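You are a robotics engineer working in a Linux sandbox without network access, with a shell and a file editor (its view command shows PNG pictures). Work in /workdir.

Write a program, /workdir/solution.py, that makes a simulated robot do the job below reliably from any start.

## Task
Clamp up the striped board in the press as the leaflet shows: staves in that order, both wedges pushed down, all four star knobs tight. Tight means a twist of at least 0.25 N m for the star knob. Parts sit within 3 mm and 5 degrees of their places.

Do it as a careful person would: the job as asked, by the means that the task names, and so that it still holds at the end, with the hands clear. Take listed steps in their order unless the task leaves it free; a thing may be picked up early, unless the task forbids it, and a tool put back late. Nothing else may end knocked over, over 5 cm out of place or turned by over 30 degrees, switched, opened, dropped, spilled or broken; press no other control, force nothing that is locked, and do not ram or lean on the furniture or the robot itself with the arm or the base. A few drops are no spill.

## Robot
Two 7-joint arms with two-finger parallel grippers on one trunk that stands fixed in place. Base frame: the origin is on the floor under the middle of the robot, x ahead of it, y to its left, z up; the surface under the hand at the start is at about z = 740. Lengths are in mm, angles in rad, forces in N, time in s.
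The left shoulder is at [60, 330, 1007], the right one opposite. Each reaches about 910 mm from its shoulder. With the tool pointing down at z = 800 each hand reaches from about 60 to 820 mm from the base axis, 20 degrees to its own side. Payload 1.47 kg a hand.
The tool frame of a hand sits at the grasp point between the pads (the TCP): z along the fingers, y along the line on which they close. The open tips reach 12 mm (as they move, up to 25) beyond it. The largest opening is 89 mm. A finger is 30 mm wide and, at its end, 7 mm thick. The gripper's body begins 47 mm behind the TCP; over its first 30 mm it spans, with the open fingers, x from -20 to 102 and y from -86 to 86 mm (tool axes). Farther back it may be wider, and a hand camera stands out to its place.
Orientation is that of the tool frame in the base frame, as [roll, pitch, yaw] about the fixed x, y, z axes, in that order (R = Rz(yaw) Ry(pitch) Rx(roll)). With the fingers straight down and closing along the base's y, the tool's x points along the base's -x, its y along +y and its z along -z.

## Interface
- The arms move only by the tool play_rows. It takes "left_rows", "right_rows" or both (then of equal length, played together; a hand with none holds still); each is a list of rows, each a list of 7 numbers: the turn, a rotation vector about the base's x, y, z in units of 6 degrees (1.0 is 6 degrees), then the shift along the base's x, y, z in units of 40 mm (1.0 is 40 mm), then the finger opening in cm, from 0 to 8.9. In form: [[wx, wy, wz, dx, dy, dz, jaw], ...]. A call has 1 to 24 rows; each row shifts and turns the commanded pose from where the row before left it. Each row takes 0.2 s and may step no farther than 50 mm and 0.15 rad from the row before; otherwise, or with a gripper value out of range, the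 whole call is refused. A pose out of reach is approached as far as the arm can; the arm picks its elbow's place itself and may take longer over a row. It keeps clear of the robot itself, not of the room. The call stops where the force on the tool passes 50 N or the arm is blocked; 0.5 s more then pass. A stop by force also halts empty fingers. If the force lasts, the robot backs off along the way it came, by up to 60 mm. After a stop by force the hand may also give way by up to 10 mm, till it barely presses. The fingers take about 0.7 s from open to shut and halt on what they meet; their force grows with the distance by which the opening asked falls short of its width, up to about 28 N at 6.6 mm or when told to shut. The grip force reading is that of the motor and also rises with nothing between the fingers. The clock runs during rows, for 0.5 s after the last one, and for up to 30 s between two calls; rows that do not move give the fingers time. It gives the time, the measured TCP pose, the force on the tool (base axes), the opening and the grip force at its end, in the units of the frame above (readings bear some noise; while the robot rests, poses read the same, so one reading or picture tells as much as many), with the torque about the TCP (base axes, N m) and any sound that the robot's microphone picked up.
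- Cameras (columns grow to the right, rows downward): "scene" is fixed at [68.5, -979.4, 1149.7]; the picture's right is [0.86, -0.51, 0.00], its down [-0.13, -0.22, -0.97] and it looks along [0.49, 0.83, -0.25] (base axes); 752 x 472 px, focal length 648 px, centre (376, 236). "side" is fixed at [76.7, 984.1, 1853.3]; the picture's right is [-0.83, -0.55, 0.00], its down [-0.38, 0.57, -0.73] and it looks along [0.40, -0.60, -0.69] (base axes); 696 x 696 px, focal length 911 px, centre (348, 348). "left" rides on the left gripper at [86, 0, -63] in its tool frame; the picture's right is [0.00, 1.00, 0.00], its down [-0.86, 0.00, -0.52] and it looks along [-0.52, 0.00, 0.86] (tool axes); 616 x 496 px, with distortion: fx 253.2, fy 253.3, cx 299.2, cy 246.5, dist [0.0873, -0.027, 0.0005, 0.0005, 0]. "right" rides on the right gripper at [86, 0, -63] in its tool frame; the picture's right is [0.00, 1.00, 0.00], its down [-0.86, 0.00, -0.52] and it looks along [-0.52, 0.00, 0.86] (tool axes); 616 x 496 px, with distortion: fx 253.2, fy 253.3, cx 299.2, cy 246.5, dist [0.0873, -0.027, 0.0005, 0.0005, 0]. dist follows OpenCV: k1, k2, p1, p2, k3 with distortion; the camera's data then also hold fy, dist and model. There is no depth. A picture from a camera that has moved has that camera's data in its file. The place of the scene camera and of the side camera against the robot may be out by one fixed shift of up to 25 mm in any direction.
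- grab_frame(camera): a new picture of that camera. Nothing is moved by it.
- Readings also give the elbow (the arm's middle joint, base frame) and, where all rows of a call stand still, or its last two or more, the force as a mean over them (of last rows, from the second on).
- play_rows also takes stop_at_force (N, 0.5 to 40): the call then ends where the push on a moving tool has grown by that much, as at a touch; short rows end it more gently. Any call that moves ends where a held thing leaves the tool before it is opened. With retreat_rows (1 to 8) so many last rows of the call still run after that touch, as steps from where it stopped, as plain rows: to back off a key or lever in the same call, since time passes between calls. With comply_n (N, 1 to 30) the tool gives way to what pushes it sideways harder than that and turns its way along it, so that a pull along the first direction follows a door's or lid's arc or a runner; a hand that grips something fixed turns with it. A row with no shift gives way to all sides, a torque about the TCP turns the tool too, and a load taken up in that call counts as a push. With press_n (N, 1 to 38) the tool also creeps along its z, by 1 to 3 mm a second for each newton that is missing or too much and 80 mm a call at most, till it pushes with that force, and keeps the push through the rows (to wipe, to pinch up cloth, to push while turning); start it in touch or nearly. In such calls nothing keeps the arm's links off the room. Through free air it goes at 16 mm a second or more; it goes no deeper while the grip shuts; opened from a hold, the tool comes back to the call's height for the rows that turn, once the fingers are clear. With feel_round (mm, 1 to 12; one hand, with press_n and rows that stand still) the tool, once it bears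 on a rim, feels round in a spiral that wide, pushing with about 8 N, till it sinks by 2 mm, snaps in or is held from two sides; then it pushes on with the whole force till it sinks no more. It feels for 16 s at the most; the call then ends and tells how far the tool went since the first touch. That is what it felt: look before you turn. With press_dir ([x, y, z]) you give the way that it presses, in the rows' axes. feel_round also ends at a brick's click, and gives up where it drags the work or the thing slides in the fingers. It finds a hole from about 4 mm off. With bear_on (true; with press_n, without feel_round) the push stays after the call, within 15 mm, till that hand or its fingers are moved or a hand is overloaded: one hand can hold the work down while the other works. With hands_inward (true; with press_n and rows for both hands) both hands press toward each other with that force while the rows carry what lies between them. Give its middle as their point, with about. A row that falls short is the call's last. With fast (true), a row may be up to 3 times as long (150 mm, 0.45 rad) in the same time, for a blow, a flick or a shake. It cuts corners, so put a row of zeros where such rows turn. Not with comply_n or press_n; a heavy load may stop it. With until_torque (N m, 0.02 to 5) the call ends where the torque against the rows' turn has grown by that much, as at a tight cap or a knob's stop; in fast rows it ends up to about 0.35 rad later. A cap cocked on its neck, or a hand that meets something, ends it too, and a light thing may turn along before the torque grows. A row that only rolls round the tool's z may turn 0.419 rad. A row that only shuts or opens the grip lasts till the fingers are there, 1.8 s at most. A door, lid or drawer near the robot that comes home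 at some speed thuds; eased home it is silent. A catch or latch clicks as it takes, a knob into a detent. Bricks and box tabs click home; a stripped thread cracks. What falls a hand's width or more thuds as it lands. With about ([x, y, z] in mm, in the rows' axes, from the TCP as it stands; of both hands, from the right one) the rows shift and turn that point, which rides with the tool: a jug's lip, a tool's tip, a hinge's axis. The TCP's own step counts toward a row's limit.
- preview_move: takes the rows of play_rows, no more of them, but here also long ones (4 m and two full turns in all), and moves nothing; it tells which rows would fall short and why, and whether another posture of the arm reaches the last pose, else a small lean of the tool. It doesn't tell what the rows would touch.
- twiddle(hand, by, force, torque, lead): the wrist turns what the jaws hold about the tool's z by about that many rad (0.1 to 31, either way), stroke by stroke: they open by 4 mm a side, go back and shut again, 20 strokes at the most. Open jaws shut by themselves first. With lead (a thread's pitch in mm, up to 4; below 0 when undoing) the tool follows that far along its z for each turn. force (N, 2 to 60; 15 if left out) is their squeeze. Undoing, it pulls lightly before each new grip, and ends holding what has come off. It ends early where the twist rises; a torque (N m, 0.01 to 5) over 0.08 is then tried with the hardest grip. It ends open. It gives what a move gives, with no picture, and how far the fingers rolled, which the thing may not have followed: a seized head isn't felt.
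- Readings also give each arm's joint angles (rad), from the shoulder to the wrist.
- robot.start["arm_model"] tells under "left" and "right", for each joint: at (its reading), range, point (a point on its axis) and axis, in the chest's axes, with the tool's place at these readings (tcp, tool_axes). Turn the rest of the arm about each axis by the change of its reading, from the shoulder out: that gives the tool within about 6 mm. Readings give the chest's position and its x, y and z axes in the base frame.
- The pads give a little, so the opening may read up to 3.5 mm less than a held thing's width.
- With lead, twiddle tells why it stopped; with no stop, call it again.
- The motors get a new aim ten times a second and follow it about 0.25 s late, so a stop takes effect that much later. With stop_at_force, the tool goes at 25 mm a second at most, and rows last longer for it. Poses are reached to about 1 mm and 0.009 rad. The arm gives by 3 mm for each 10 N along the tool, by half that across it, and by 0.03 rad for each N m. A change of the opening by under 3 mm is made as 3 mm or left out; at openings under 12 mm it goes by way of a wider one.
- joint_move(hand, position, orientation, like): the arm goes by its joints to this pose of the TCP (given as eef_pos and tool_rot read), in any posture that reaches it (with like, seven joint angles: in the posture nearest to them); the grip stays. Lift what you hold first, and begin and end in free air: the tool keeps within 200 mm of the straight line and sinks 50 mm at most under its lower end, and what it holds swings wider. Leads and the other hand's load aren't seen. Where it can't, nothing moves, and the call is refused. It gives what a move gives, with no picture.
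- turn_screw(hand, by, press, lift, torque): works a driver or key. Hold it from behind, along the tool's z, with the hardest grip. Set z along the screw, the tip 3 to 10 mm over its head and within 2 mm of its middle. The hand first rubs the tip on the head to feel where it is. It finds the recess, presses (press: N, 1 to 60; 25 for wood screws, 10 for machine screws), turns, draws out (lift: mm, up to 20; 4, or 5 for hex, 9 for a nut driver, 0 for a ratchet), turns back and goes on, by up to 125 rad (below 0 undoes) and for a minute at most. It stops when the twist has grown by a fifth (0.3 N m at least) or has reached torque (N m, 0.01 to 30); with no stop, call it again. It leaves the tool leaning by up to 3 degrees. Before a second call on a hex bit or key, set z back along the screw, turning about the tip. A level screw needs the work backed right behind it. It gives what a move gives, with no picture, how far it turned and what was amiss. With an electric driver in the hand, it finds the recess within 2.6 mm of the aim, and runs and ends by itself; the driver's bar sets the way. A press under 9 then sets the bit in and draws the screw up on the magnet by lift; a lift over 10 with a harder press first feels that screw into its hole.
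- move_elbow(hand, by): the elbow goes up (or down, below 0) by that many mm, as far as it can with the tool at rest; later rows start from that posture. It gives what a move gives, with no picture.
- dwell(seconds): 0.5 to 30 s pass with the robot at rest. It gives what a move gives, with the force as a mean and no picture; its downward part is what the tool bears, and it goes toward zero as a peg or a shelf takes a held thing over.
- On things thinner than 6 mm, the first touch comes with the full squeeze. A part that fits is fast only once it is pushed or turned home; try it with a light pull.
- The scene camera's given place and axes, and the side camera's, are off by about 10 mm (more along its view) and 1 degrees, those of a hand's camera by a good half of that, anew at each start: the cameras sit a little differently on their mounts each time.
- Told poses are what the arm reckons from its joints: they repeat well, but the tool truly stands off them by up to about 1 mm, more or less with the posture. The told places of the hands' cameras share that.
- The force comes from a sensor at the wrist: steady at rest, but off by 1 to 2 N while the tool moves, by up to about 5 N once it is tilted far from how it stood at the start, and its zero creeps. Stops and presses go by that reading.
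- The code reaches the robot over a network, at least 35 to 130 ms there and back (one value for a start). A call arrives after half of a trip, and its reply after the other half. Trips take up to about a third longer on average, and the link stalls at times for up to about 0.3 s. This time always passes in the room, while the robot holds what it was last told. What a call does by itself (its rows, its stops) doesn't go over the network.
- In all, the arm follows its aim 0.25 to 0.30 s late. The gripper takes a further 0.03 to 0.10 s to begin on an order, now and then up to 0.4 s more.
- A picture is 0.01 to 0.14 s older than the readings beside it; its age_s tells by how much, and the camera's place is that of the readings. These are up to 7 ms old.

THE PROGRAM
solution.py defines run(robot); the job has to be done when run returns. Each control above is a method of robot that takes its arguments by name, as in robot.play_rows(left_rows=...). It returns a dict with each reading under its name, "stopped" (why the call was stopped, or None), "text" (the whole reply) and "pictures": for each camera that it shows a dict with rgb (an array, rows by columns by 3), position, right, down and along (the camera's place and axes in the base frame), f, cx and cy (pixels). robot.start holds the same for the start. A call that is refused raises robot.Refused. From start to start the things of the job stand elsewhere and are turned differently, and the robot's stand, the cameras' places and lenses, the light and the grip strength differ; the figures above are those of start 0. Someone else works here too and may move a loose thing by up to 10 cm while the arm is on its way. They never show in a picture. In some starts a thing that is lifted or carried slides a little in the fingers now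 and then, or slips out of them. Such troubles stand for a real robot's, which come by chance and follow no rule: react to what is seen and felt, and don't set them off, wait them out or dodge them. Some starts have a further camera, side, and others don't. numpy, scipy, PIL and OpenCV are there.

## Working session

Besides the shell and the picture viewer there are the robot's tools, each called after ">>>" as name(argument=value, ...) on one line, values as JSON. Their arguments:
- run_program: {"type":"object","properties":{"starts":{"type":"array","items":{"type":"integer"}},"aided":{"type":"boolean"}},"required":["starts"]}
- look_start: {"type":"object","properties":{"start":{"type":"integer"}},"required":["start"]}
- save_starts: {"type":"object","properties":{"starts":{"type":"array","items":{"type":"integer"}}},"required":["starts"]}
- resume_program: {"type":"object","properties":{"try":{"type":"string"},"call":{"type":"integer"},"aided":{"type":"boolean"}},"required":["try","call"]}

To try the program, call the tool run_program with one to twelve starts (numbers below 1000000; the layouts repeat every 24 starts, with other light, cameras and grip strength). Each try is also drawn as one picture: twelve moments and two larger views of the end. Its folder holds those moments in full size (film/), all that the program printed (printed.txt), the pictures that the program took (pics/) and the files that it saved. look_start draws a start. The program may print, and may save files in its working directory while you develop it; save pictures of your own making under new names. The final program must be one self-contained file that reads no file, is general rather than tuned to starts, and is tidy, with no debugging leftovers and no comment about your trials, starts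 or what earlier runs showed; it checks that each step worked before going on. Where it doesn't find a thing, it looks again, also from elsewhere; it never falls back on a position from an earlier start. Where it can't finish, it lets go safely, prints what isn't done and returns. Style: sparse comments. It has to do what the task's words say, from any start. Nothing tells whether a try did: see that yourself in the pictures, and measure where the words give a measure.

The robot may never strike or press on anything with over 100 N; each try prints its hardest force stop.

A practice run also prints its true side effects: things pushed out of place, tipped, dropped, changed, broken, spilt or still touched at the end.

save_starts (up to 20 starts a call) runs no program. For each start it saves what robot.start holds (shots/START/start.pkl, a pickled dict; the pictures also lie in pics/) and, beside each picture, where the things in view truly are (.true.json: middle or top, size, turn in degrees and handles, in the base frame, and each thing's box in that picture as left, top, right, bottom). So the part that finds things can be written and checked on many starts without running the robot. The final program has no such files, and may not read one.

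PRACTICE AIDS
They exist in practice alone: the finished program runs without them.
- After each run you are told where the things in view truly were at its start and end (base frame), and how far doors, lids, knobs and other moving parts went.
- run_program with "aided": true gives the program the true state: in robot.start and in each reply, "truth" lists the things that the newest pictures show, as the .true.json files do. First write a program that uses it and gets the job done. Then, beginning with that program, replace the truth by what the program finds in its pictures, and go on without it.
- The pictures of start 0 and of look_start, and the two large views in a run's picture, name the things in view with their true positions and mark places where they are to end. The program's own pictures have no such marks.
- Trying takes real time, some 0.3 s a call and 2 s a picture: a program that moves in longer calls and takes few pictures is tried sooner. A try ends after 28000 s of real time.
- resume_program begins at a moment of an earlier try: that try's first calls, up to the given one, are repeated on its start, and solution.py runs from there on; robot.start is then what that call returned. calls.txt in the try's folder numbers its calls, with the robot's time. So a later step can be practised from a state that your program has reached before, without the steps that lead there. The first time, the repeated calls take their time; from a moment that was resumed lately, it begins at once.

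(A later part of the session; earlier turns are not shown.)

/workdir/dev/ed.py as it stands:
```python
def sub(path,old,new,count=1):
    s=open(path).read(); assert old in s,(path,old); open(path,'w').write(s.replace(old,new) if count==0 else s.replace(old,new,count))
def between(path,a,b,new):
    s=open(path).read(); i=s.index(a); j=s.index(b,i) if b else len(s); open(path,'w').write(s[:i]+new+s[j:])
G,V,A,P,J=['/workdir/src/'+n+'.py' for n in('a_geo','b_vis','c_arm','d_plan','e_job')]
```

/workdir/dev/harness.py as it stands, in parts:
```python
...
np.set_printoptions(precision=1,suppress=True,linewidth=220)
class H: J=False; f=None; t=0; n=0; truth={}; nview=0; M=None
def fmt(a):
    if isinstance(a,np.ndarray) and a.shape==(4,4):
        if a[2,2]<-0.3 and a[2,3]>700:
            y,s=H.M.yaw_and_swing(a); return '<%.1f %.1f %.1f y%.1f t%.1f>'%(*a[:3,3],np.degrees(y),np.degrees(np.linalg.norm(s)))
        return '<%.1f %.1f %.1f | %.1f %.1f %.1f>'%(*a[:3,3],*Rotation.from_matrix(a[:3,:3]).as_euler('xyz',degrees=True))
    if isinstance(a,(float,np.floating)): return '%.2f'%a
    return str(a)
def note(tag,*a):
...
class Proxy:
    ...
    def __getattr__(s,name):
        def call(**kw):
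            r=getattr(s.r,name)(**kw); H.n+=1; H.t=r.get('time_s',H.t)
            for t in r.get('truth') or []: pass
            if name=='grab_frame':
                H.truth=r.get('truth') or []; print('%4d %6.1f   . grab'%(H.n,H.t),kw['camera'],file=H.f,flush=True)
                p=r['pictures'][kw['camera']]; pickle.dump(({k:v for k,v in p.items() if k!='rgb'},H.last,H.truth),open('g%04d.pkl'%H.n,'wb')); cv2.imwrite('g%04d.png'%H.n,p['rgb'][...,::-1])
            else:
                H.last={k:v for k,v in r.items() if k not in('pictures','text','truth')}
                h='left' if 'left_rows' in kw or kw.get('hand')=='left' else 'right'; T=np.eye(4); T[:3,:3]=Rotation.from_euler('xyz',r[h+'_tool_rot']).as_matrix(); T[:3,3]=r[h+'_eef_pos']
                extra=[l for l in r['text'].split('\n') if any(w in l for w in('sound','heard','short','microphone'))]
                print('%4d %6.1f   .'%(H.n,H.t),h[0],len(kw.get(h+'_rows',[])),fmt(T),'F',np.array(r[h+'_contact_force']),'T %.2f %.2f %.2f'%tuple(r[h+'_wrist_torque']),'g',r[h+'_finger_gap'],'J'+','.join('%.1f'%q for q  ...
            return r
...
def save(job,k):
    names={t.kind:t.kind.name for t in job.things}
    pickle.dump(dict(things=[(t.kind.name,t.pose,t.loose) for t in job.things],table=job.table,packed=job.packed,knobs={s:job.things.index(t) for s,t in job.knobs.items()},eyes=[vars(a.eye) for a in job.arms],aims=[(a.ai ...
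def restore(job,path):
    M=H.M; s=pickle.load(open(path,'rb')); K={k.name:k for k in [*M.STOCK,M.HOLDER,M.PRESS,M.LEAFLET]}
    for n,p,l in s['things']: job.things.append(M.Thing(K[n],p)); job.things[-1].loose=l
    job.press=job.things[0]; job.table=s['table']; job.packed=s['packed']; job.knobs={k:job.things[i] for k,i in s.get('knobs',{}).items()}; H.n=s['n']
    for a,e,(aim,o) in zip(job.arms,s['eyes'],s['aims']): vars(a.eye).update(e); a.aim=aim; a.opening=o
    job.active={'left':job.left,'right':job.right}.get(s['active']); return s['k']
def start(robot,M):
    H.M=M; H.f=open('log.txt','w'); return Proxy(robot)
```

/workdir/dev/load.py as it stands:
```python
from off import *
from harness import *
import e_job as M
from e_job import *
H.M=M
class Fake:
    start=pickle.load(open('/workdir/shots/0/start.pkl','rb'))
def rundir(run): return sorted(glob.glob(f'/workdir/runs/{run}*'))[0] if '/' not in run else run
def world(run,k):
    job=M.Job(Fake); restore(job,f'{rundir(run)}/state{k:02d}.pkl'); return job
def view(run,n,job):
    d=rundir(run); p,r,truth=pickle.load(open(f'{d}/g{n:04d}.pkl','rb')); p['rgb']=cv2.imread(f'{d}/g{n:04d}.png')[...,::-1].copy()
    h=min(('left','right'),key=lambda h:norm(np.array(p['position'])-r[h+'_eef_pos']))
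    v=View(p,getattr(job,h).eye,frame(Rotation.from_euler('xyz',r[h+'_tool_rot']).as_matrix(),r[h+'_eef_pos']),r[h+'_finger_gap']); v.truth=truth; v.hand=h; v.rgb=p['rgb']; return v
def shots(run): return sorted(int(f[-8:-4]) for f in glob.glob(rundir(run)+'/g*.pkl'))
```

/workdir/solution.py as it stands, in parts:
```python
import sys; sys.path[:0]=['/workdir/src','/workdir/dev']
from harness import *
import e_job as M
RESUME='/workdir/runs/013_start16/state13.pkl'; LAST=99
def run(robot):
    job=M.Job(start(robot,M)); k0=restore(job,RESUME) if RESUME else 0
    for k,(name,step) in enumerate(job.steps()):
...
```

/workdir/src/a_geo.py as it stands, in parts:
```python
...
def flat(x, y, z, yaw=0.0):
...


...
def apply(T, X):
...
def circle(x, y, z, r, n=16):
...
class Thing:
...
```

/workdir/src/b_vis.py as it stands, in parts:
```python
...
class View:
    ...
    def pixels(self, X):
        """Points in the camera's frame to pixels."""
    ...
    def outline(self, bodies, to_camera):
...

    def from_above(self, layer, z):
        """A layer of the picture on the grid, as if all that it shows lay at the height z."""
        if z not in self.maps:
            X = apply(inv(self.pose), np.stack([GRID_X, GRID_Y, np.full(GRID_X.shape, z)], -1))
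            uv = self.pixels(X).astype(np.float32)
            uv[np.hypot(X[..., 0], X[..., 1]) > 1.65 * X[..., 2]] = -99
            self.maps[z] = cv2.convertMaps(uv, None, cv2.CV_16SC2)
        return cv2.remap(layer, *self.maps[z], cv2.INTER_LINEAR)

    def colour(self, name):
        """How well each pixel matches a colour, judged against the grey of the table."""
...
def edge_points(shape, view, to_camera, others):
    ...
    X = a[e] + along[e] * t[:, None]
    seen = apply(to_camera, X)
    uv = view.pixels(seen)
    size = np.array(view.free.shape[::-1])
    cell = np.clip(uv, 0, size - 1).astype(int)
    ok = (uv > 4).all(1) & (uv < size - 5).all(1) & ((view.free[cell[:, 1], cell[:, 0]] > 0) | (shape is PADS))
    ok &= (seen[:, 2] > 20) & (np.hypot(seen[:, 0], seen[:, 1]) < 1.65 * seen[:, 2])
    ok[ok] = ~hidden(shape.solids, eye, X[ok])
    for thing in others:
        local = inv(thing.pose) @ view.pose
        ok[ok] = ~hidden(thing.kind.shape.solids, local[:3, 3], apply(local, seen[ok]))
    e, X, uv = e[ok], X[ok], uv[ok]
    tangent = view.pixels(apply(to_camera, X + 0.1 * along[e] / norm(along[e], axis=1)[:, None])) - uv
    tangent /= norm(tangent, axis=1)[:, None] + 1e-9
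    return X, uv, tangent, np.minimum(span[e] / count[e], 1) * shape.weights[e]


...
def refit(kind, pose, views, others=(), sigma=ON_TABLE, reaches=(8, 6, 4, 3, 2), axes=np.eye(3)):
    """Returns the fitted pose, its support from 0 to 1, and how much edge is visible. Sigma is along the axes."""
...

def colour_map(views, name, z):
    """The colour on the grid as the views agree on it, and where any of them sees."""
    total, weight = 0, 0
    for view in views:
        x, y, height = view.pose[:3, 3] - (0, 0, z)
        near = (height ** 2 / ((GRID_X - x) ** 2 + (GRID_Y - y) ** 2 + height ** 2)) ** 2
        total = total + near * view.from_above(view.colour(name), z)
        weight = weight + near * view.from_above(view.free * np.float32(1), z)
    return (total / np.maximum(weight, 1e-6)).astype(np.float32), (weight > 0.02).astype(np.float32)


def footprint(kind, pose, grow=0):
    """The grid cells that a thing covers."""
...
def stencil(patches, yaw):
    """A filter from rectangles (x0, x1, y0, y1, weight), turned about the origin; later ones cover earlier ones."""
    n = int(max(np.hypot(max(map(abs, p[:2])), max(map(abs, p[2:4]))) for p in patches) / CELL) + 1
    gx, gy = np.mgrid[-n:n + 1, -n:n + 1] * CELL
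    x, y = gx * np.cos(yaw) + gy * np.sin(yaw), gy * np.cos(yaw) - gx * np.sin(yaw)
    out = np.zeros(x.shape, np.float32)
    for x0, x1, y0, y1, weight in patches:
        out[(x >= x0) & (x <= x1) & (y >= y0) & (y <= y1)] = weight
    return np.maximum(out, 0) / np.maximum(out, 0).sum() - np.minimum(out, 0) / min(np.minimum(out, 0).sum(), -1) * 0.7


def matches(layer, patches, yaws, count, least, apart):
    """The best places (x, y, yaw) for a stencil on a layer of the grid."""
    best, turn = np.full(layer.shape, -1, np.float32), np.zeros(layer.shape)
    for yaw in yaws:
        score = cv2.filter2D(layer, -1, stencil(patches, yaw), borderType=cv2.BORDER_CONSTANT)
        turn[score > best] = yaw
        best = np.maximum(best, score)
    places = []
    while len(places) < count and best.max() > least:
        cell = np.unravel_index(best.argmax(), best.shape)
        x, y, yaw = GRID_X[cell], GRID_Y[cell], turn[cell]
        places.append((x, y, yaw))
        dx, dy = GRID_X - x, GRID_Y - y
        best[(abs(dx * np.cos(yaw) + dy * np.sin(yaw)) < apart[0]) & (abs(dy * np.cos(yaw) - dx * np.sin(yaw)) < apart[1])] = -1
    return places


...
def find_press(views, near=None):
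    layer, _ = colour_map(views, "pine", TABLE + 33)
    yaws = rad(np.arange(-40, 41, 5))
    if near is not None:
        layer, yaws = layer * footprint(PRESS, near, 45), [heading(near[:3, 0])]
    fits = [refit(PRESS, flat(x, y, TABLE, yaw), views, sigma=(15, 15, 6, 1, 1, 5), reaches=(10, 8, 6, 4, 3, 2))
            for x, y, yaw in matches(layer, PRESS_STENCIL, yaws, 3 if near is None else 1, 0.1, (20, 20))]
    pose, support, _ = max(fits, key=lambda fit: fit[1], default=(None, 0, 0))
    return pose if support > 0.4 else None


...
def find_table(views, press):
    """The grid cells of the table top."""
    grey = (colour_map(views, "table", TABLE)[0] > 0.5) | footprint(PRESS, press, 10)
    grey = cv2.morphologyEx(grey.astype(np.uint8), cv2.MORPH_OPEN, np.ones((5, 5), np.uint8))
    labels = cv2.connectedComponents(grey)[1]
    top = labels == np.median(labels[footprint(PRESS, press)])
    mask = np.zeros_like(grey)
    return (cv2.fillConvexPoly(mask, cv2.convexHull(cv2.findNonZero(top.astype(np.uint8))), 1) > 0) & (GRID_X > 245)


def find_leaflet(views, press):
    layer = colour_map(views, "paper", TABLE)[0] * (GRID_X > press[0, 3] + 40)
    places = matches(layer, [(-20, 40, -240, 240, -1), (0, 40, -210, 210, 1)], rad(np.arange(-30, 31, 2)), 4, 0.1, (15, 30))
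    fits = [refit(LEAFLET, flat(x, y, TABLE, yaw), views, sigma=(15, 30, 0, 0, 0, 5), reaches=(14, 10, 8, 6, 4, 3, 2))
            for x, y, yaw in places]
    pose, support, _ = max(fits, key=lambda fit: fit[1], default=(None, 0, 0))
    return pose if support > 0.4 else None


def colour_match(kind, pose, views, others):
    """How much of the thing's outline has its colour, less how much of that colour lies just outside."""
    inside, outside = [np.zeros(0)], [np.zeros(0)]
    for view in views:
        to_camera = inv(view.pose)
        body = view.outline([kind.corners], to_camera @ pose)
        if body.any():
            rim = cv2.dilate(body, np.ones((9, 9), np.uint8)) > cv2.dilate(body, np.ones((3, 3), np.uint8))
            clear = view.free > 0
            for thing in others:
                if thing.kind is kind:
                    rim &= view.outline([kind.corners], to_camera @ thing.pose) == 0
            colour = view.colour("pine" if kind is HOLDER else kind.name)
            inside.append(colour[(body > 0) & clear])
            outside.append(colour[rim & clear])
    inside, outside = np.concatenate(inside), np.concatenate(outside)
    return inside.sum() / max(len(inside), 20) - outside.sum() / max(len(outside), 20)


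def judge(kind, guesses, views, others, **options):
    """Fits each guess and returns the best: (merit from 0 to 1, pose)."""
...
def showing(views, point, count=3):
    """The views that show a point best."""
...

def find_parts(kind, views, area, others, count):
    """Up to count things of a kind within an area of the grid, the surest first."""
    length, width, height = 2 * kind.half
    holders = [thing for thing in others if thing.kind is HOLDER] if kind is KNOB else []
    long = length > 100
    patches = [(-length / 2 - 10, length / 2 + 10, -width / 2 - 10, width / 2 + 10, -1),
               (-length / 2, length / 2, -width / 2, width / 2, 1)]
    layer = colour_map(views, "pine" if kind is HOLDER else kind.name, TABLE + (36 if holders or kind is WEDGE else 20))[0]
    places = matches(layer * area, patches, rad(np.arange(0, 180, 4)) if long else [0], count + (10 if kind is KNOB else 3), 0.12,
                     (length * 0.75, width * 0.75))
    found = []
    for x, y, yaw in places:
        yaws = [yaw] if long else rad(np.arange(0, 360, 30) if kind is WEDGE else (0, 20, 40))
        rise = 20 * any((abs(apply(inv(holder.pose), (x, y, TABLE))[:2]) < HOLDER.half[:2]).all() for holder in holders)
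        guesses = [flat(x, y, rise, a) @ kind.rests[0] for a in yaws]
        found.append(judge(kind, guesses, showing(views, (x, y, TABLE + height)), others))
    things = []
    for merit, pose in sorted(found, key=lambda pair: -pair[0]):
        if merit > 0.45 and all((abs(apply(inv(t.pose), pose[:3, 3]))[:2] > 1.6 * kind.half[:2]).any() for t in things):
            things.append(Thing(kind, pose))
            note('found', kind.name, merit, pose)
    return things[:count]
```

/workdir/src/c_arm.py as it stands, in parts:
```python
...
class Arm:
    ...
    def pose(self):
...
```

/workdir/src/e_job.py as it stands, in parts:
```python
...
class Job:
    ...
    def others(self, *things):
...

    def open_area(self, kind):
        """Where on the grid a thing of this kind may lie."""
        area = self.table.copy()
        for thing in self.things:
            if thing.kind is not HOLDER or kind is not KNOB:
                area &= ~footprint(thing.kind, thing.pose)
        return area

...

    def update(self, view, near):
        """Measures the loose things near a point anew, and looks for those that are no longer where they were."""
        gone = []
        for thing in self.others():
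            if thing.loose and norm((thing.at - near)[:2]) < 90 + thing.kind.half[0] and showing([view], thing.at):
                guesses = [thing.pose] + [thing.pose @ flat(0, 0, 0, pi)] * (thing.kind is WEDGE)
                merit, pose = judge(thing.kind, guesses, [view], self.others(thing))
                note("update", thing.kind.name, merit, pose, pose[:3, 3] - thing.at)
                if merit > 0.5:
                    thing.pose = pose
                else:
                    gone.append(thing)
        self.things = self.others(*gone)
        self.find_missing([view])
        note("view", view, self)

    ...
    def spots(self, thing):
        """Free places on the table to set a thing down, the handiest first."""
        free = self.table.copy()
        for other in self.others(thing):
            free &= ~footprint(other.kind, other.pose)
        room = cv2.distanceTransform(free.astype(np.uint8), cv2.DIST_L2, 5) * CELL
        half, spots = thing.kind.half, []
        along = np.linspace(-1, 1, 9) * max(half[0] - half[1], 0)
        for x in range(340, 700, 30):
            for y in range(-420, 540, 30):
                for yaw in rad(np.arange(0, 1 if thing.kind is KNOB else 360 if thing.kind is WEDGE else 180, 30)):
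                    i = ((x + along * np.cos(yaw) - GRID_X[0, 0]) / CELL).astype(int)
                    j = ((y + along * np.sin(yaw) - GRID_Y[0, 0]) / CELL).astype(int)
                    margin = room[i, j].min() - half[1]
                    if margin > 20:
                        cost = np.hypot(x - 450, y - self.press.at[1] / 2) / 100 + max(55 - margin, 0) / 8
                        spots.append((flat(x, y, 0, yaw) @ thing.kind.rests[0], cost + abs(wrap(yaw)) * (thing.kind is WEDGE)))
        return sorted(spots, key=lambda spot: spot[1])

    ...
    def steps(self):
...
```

View /workdir/tmp/a.png

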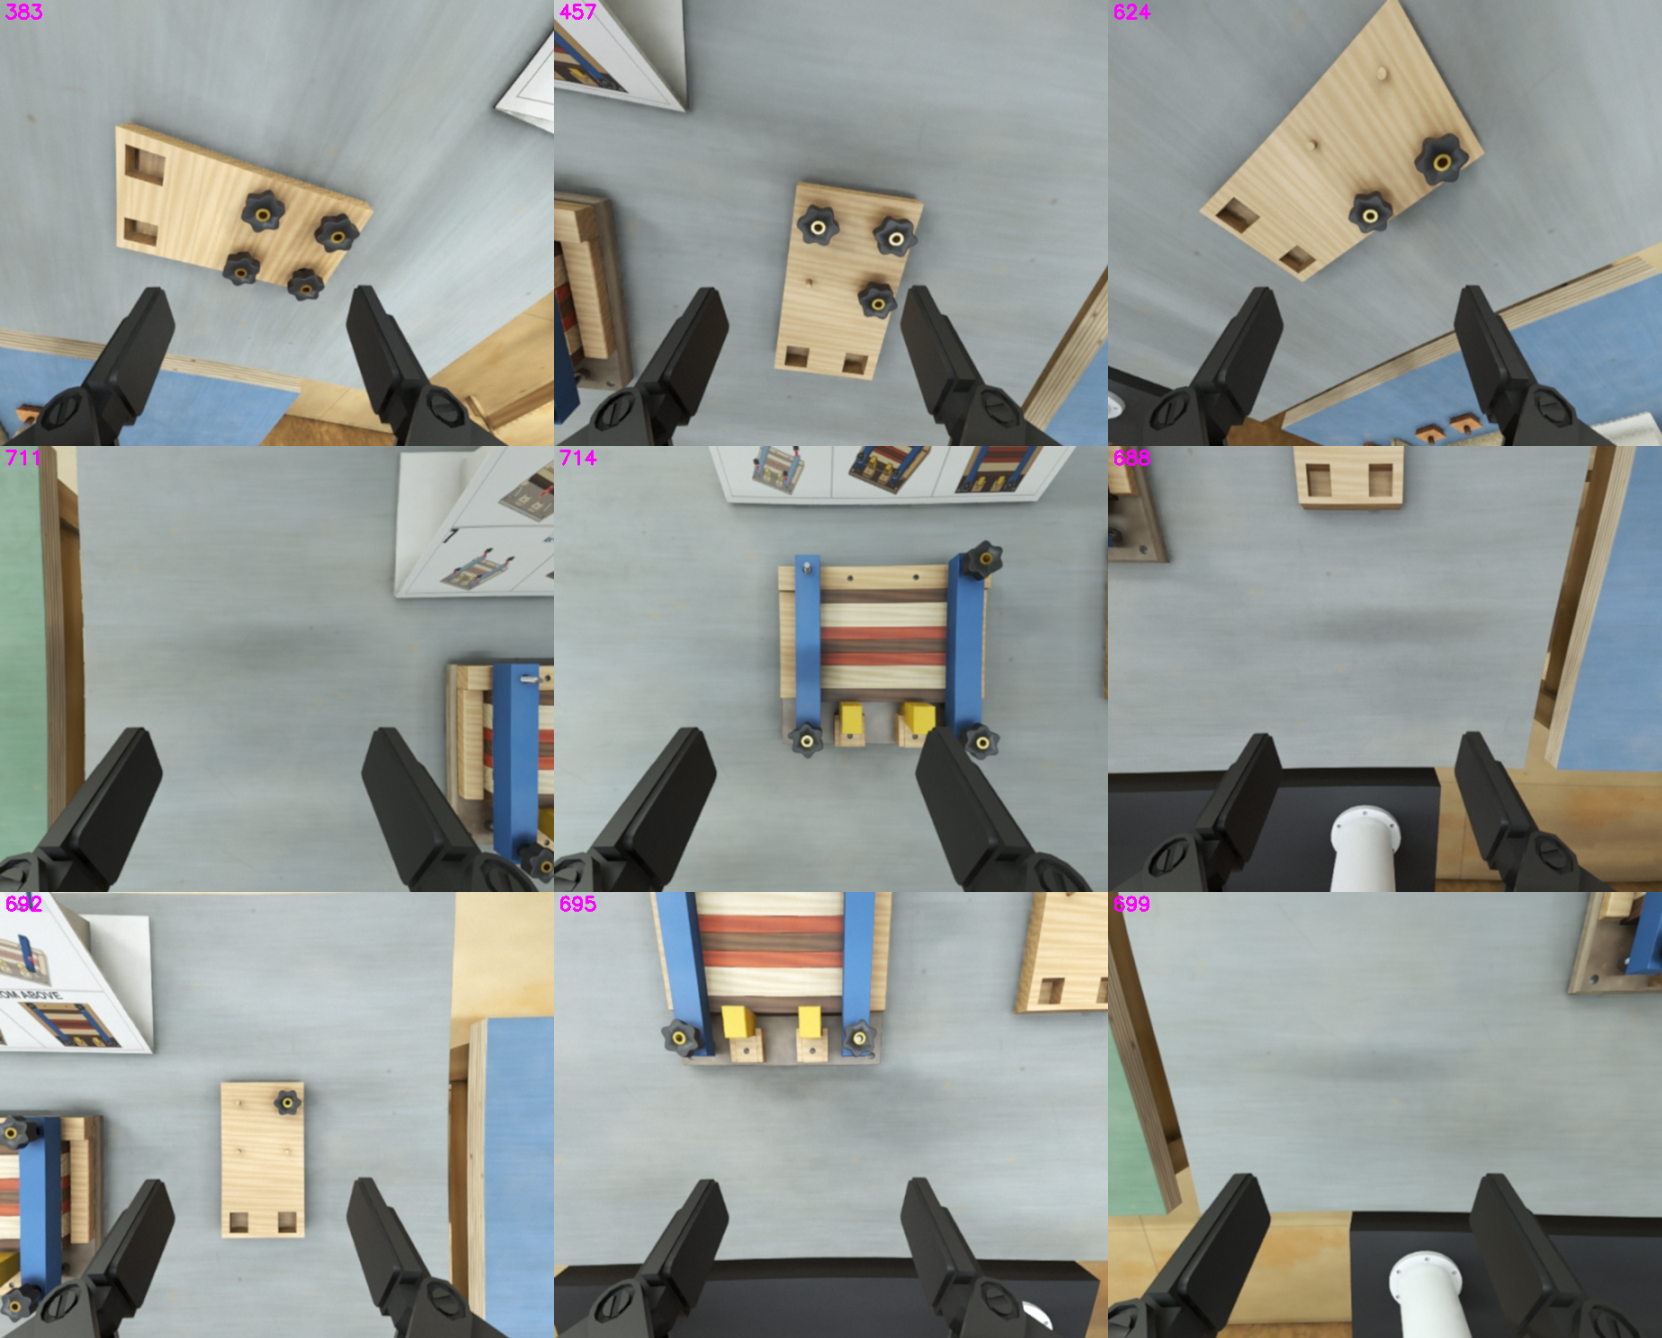

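```bash
cd /workdir/dev; python - <<'E'
from load import *
r='015_start16'; j=world(r,21)
V=[view(r,n,j) for n in (688,692,695)]
for vs in (V,V[1:2]):
    layer=colour_map(vs,'knob',TABLE+36)[0]; area=j.open_area(KNOB)
    P=matches(layer*area,[(-29,29,-29,29,-1),(-19,19,-19,19,1)],[0],11,0.12,(28,28)); print(np.array(P)[:,:2].tolist())
    for x,y,_ in P[:3]:
        sv=showing(vs,(x,y,TABLE+22)); print(x,y,len(sv),[(fmt(p),round(s,2),round(a),round(colour_match(KNOB,p,sv,j.things),2)) for p,s,a in (refit(KNOB,flat(x,y,771,a),sv,j.things) for a in rad([0,20,40]))])
v=V[1]; t=v.layers['tone']; u,w=v.pixels(apply(inv(v.pose),(779,-359,782))).astype(int); print(u,w); print(t[2][w,u-16:u+17:2])
cv2.imwrite('/workdir/tmp/a.png',np.hstack([cv2.resize(v.rgb[w-40:w+40,u-40:u+40,::-1],None,fx=5,fy=5),cv2.resize(np.repeat(v.colour('knob')[w-40:w+40,u-40:u+40,None]*255,3,2).astype(np.uint8),None,fx=5,fy=5),cv2.resize(np.repeat((layer*area)[::-1,::-1,None]*255,3,2).astype(np.uint8),(687,400))]))
E
```

```text
[[725.0, -127.5], [502.5, 45.0], [780.0, -382.5], [502.5, 15.0], [502.5, 75.0], [502.5, -15.0], [777.5, -352.5], [767.5, -80.0], [502.5, -45.0], [867.5, -177.5], [757.5, -110.0]]
725.0 -127.5 1 [('<727.1 -126.8 771.0 | 0.0 0.0 -0.1>', 0.41, 38, np.float64(0.25)), ('<727.3 -126.7 771.0 | 0.0 0.0 21.3>', 0.31, 38, np.float64(0.27)), ('<726.7 -126.7 771.0 | 0.0 0.0 38.7>', 0.32, 39, np.float64(0.28))]
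502.5 45.0 1 [('<505.6 43.1 771.0 | 0.0 0.0 -0.6>', 0.05, 48, np.float64(0.16)), ('<507.3 44.2 771.0 | 0.0 0.0 21.0>', 0.07, 48, np.float64(0.17)), ('<506.9 47.1 771.0 | 0.0 0.0 37.1>', 0.07, 49, np.float64(0.17))]
780.0 -382.5 1 [('<781.6 -383.9 771.0 | 0.0 0.0 -4.0>', 0.42, 46, np.float64(0.3)), ('<781.7 -384.2 771.0 | 0.0 0.0 25.1>', 0.45, 46, np.float64(0.27)), ('<779.4 -384.0 771.0 | 0.0 0.0 43.7>', 0.48, 46, np.float64(0.27))]
[[727.5, -127.5], [780.0, -382.5], [662.5, -127.5], [697.5, -127.5], [777.5, -352.5], [767.5, -80.0], [867.5, -177.5], [630.0, -400.0], [757.5, -110.0], [670.0, -400.0], [632.5, -127.5]]
727.5 -127.5 1 [('<727.4 -126.7 771.0 | 0.0 0.0 0.3>', 0.39, 38, np.float64(0.25)), ('<728.9 -126.8 771.0 | 0.0 0.0 20.9>', 0.25, 38, np.float64(0.29)), ('<726.7 -126.7 771.0 | 0.0 0.0 39.1>', 0.32, 39, np.float64(0.28))]
780.0 -382.5 1 [('<781.6 -383.9 771.0 | 0.0 0.0 -4.0>', 0.42, 46, np.float64(0.3)), ('<781.7 -384.2 771.0 | 0.0 0.0 25.1>', 0.45, 46, np.float64(0.27)), ('<779.4 -384.0 771.0 | 0.0 0.0 43.7>', 0.48, 46, np.float64(0.27))]
662.5 -127.5 1 [('<660.3 -127.9 771.0 | 0.0 0.0 -0.2>', 0.27, 37, np.float64(0.16)), ('<660.5 -129.0 771.0 | 0.0 0.0 19.9>', 0.27, 36, np.float64(0.17)), ('<662.4 -129.2 771.0 | 0.0 0.0 40.3>', 0.21, 36, np.float64(0.16))]
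318 234
[ 0.1 -0.3 -0.7 -0.8 -1.  -1.2 -0.3 -0.1 -1.2 -1.3 -0.2 -0.1 -0.6 -0.7 -0.7 -0.7 -0.4]
```

View /workdir/tmp/a.png

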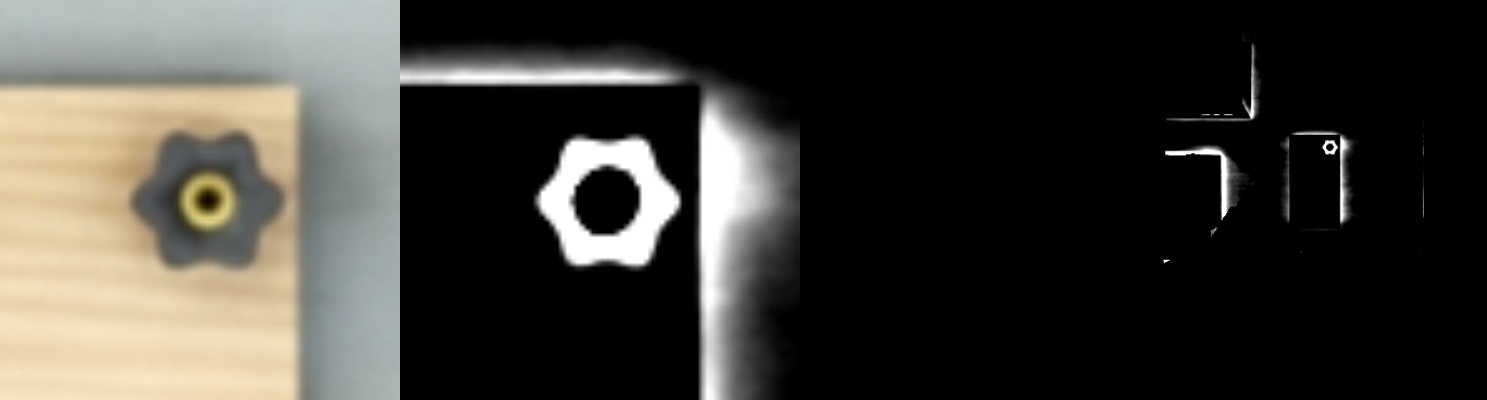

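```bash
cd /workdir/dev; cat > t_kc.py <<'E'
from load import *
ring=np.r_[circle(0,0,11,10),circle(0,0,11,13)]; brass=circle(0,0,11,4.9)
for r in ('011_start2','011_start5','011_start16','011_start21','015_start16'):
    j=world(r,1 if r[:3]=='011' else 21); out=[]
    for n in shots(r)[:40]:
        v=view(r,n,j); v.colour('knob'); T=v.layers['tone']
        for t in v.truth:
            if 'star' in t['name']:
                if not showing([v],np.array(t['centre'],float)): continue
                m,p=judge(KNOB,[flat(*t['centre'],a) for a in rad([0,15,30,45])],[v],[],sigma=(2,2,0,0,0,20))
                if m<0.55: continue
                a,b=[np.clip(v.pixels(apply(inv(v.pose)@p,X)).round().astype(int),0,(615,495)) for X in (ring,brass)]
                out.append([*np.percentile(T[2][a[:,1],a[:,0]],(20,50,80)),*np.median(T[:2,a[:,1],a[:,0]],1),*np.median(T[:,b[:,1],b[:,0]],1),norm(v.pose[:3,3]-p[:3,3])])
    out=np.array(out); print(r,len(out)); np.set_printoptions(precision=2); print(np.percentile(out,(0,50,100),axis=0))
E
python t_kc.py
```

```text
011_start2 4
[[ -0.72  -0.55  -0.45   0.03  -0.01   0.02  -0.24   0.2  313.53]
 [ -0.68  -0.53  -0.4    0.04  -0.     0.02  -0.13   0.21 321.67]
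 [ -0.63  -0.44  -0.35   0.04   0.     0.03  -0.04   0.22 329.75]]
011_start5 6
[[ -0.98  -0.89  -0.73   0.01   0.01   0.04  -0.5   -0.56 327.45]
 [ -0.81  -0.66  -0.46   0.02   0.02   0.13  -0.45   0.05 351.58]
 [ -0.77  -0.54  -0.41   0.03   0.04   0.2   -0.3    0.27 493.78]]
011_start16 11
[[ -1.    -0.88  -0.71   0.    -0.01   0.06  -0.78  -0.24 238.34]
 [ -0.81  -0.59  -0.41   0.02   0.01   0.13  -0.52   0.21 292.62]
 [ -0.52  -0.37  -0.31   0.03   0.03   0.22  -0.07   0.38 331.66]]
011_start21 4
[[ -0.93  -0.74  -0.67   0.01   0.     0.12  -0.48   0.09 319.67]
 [ -0.75  -0.62  -0.54   0.01   0.01   0.13  -0.46   0.12 330.14]
 [ -0.7   -0.6   -0.51   0.02   0.01   0.13  -0.44   0.14 340.29]]
015_start16 59
[[ -1.71  -1.51  -1.27  -0.    -0.04   0.06  -0.78  -0.61 126.46]
 [ -0.95  -0.71  -0.58   0.02   0.02   0.15  -0.44   0.09 279.56]
 [ -0.41  -0.25  -0.14   0.08   0.04   0.29  -0.14   0.45 516.32]]
```

```bash
cd /workdir/dev; python - <<'E'
from ed import *
sub(V,'''def colour_map(views, name, z):
    """The colour on the grid as the views agree on it, and where any of them sees."""
''','''def colour_map(views, name, z, known=()):
    """The colour on the grid as the views agree on it, leaving out what the known things account for."""
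''')
sub(V,'''        total = total + near * view.from_above(view.colour(name), z)
        weight = weight + near * view.from_above(view.free * np.float32(1), z)
    return (total / np.maximum(weight, 1e-6)).astype(np.float32), (weight > 0.02).astype(np.float32)''','''        layer = view.colour(name) * (1 - cv2.dilate(view.cover(known), np.ones((3, 3), np.uint8)))
        total = total + near * view.from_above(layer, z)
        weight = weight + near * view.from_above(view.free * np.float32(1), z)
    return (total / np.maximum(weight, 1e-6)).astype(np.float32)''')
sub(V,'''    def from_above(self''','''    def cover(self, things):
        """The pixels that the things take up."""
        return self.outline([apply(thing.pose, thing.kind.corners) for thing in things], inv(self.pose))

    def from_above(self''')
sub(V,'layer, _ = colour_map(views, "pine", TABLE + 33)','layer = colour_map(views, "pine", TABLE + 33)')
sub(V,'colour_map(views, "table", TABLE)[0]','colour_map(views, "table", TABLE)')
sub(V,'colour_map(views, "paper", TABLE)[0]','colour_map(views, "paper", TABLE)')
sub(V,'''    """A filter from rectangles (x0, x1, y0, y1, weight), turned about the origin; later ones cover earlier ones."""''','''    """A filter from rectangles (x0, x1, y0, y1, weight), turned about the origin; later ones cover earlier ones.

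    With a yaw of None, x is the distance from the origin.
    """''')
sub(V,'''    x, y = gx * np.cos(yaw) + gy * np.sin(yaw), gy * np.cos(yaw) - gx * np.sin(yaw)
''','''    x, y = (np.hypot(gx, gy), 0 * gx) if yaw is None else apply(flat(0, 0, 0, -yaw), np.dstack([gx, gy, gx])).transpose(2, 0, 1)[:2]
''')
sub(V,"        turn[score > best] = yaw\n","        turn[score > best] = yaw or 0\n")
between(V,'''            for thing in others:
                if thing.kind is kind:''','''            colour = view.colour("pine"''','''            clear &= view.cover([thing for thing in others if thing.kind is kind]) == 0
''')
between(V,'def find_parts(',None,'''def likely_places(kind, views, area, others, z, count):
    """Places (x, y, yaw) where the kind's colour makes its shape, if its top is at the height z."""
    length, width, _ = 2 * kind.half
    name, known = "pine" if kind is HOLDER else kind.name, [thing for thing in others if thing.kind is kind]
    if kind is KNOB:
        rings = [(21, 28, 0, 0, -1), (7.5, 15, 0, 0, 1), (0, 5.5, 0, 0, -10)]
        return [place for view in views
                for place in matches(colour_map([view], name, z, known) * area, rings, [None], count + 2, 0.35, (20, 20))]
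    patches = [(-length / 2 - 10, length / 2 + 10, -width / 2 - 10, width / 2 + 10, -1),
               (-length / 2, length / 2, -width / 2, width / 2, 1)]
    yaws = rad(np.arange(0, 180, 4)) if length > 100 else [0]
    return matches(colour_map(views, name, z, known) * area, patches, yaws, count + 3, 0.12, (length * 0.75, width * 0.75))


def find_parts(kind, views, area, others, count):
    """Up to count upright things of a kind on an area of the table or, knobs, on their holder; the surest first."""
    floors = [(0, area)] + [(20, footprint(HOLDER, thing.pose)) for thing in others if thing.kind is HOLDER and kind is KNOB]
    found = []
    for rise, floor in floors:
        top, tried = TABLE + rise + (36 if kind is WEDGE else 21), []
        for x, y, yaw in likely_places(kind, views, floor, others, top, count):
            if kind is not KNOB or all(np.hypot(x - a, y - b) > 6 for a, b in tried):
                tried.append((x, y))
                yaws = rad(np.arange(0, 360, 30)) if kind is WEDGE else rad(np.arange(0, 60, 20)) if kind is KNOB else [yaw]
                guesses = [flat(x, y, rise, a) @ kind.rests[0] for a in yaws]
                found.append(judge(kind, guesses, showing(views, (x, y, top)), others))
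    things = []
    for merit, pose in sorted(found, key=lambda pair: -pair[0]):
        seen = showing(views, pose[:3, 3])
        if len(things) < count and merit > 0.45 and colour_match(kind, pose, seen, others + things) > 0.1:
            if all((abs(apply(inv(thing.pose), pose[:3, 3]))[:2] > 1.6 * kind.half[:2]).any() for thing in things):
                things.append(Thing(kind, pose))
                note('found', kind.name, merit, pose, colour_match(kind, pose, seen, others + things[:-1]))
    return things
''')
between(J,'    def open_area(self','    def update(self','''    def open_area(self, without=None):
        """The part of the grid where the table is free."""
        area = self.table.copy()
        for thing in self.others(without):
            area &= ~footprint(thing.kind, thing.pose)
        return area

    def find_missing(self, views):
        for kind, count in {HOLDER: 1, **STOCK}.items():
            count -= sum(thing.kind is kind for thing in self.things)
            if count:
                self.things += find_parts(kind, views, self.open_area(), self.others(), count)

''')
sub(J,'''        free = self.table.copy()
        for other in self.others(thing):
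            free &= ~footprint(other.kind, other.pose)
        room = cv2.distanceTransform(free.astype(np.uint8), cv2.DIST_L2, 5) * CELL''','''        room = cv2.distanceTransform(self.open_area(thing).astype(np.uint8), cv2.DIST_L2, 5) * CELL''')
E
cat > t_det.py <<'E'
from load import *
def truth_things(V):
    th={}
    for v in V:
        for t in v.truth: th[t['name'],tuple(t['centre'])]=t
    return th
for r in sys.argv[1:]:
    j=world(r,1); V=[view(r,n,j) for n in shots(r)[:10]]; j.things=[t for t in j.things if not t.loose]; t0=time.time()
    got=[]; builtins.note=lambda tag,*a: got.append(a)
    j.find_missing(V); T=truth_things(V); print(r,len(j.things),'%.1fs'%(time.time()-t0))
    print('  ',' '.join('%s%.2f/%.2f/%.0f'%(n[:2],m,c,min([norm(np.array(k[1])-p[:3,3]) for k in T if n in k[0]],default=-1)) for n,m,p,c in got))
E
python t_det.py 011_start2 011_start5 011_start16 011_start21
python - <<'E'
from load import *
H.f=sys.stdout
r='015_start16'; j=world(r,21)
for ns in ((688,692,695),(692,),(714,),(711,714,708),(624,)):
    k=world(r,21); print(ns); k.find_missing([view(r,n,k) for n in ns])
k=world('013_start16',13); k.things=[t for t in k.things if t.kind is not KNOB]; print(383); k.find_missing([view(r,383,k)])
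E
```

```text
011_start2 18 9.2s
   ho0.80/0.66/5 wa0.96/0.92/1 wa0.94/0.92/1 wa0.81/0.89/0 as0.89/0.78/1 as0.75/0.79/0 pa0.89/0.89/0 pa0.85/0.89/1 ba0.95/0.94/2 ba0.89/0.86/2 we0.90/0.90/2 we0.73/0.83/2 kn0.78/0.55/1 kn0.77/0.56/2 kn0.76/0.49/2 kn0.75/0.54/2
011_start5 18 9.0s
   ho0.76/0.63/5 wa0.95/0.90/1 wa0.93/0.90/1 wa0.91/0.91/1 as0.90/0.80/1 as0.87/0.76/0 pa0.94/0.84/0 pa0.89/0.87/0 ba0.98/0.96/1 ba0.90/0.94/0 we0.91/0.94/0 we0.83/0.84/1 kn0.79/0.55/0 kn0.79/0.54/1 kn0.72/0.59/1 kn0.69/0.55/1
011_start16 18 10.2s
   ho0.74/0.65/5 wa0.95/0.89/2 wa0.94/0.90/0 wa0.92/0.89/1 as0.89/0.78/0 as0.79/0.73/0 pa0.95/0.90/1 pa0.81/0.88/1 ba0.85/0.96/1 ba0.81/0.85/2 we0.79/0.87/1 we0.74/0.87/3 kn0.80/0.57/1 kn0.80/0.56/1 kn0.79/0.48/1 kn0.78/0.50/1
011_start21 18 9.4s
   ho0.87/0.68/5 wa0.96/0.93/1 wa0.93/0.93/1 wa0.92/0.92/0 as0.92/0.82/1 as0.88/0.78/1 pa0.93/0.86/0 pa0.90/0.89/0 ba0.94/0.93/1 ba0.91/0.95/1 we0.90/0.86/0 we0.89/0.89/1 kn0.82/0.54/0 kn0.80/0.54/1 kn0.80/0.55/1 kn0.80/0.52/0
(688, 692, 695)
 685    0.0 found knob 0.79 <779.9 -359.7 771.0 | 0.0 0.0 27.2> 0.48
(692,)
 685    0.0 found knob 0.79 <779.9 -359.7 771.0 | 0.0 0.0 27.2> 0.48
(714,)
(711, 714, 708)
(624,)
 685    0.0 found knob 0.80 <708.9 -359.2 771.0 | 0.0 0.0 31.2> 0.53
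383
 378    0.0 found knob 0.80 <779.4 -289.2 771.0 | 0.0 0.0 30.1> 0.60
 378    0.0 found knob 0.80 <709.0 -289.3 771.0 | 0.0 0.0 30.4> 0.59
 378    0.0 found knob 0.73 <709.0 -359.2 771.0 | 0.0 0.0 29.8> 0.56
 378    0.0 found knob 0.71 <779.2 -359.0 771.0 | 0.0 0.0 32.5> 0.56
```

```bash
cd /workdir; cat > dev/main_dev.py <<'E'
import sys; sys.path[:0]=['/workdir/src','/workdir/dev']
from harness import *
import e_job as M
RESUME=None; LAST=99; SKIP=()
def run(robot):
    job=M.Job(start(robot,M)); k0=restore(job,RESUME) if RESUME else 0
    for k,(name,step) in enumerate(job.steps()):
        if k<k0 or k>LAST or any(s in name for s in SKIP): continue
        if k: save(job,k)
        H.limit=H.n+(330 if 'knob' in name or 'down' in name else 200)
        for attempt in range(5):
            note('STEP',k,name)
            try: step(); break
            except (M.Trouble,robot.Refused) as e:
                note('TROUBLE',str(e)); print(k,str(e)[:60])
            except Exception: note('EXC',traceback.format_exc()); print('failed in',k,name); return
        else: return
    note('DONE'); print('done')
E
python - <<'E'
import sys; sys.path.insert(0,'/workdir/dev')
from ed import *
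sub('/workdir/dev/harness.py','class H: J=False;','class H: limit=1e9; J=False;')
sub('/workdir/dev/harness.py','''        def call(**kw):
''','''        def call(**kw):
            if H.n>H.limit: raise RuntimeError('step too long')
''')
E
sed "s#SKIP=()#SKIP=('run it','tighten')#" dev/main_dev.py > solution.py; cat > sm.sh <<'E'
#!/bin/bash
# usage: sm.sh runprefix : events of each run
for d in /workdir/runs/$1*; do echo "== $(basename $d) $(tail -1 $d/log.txt | cut -c1-40)"; grep -e TROUBLE -e ' EXC' -e Error -e ' dropped' -e ' shove' $d/log.txt | cut -c1-${2:-130} | head -${3:-12}; done
E
chmod +x sm.sh
```

```text
(no output)
```

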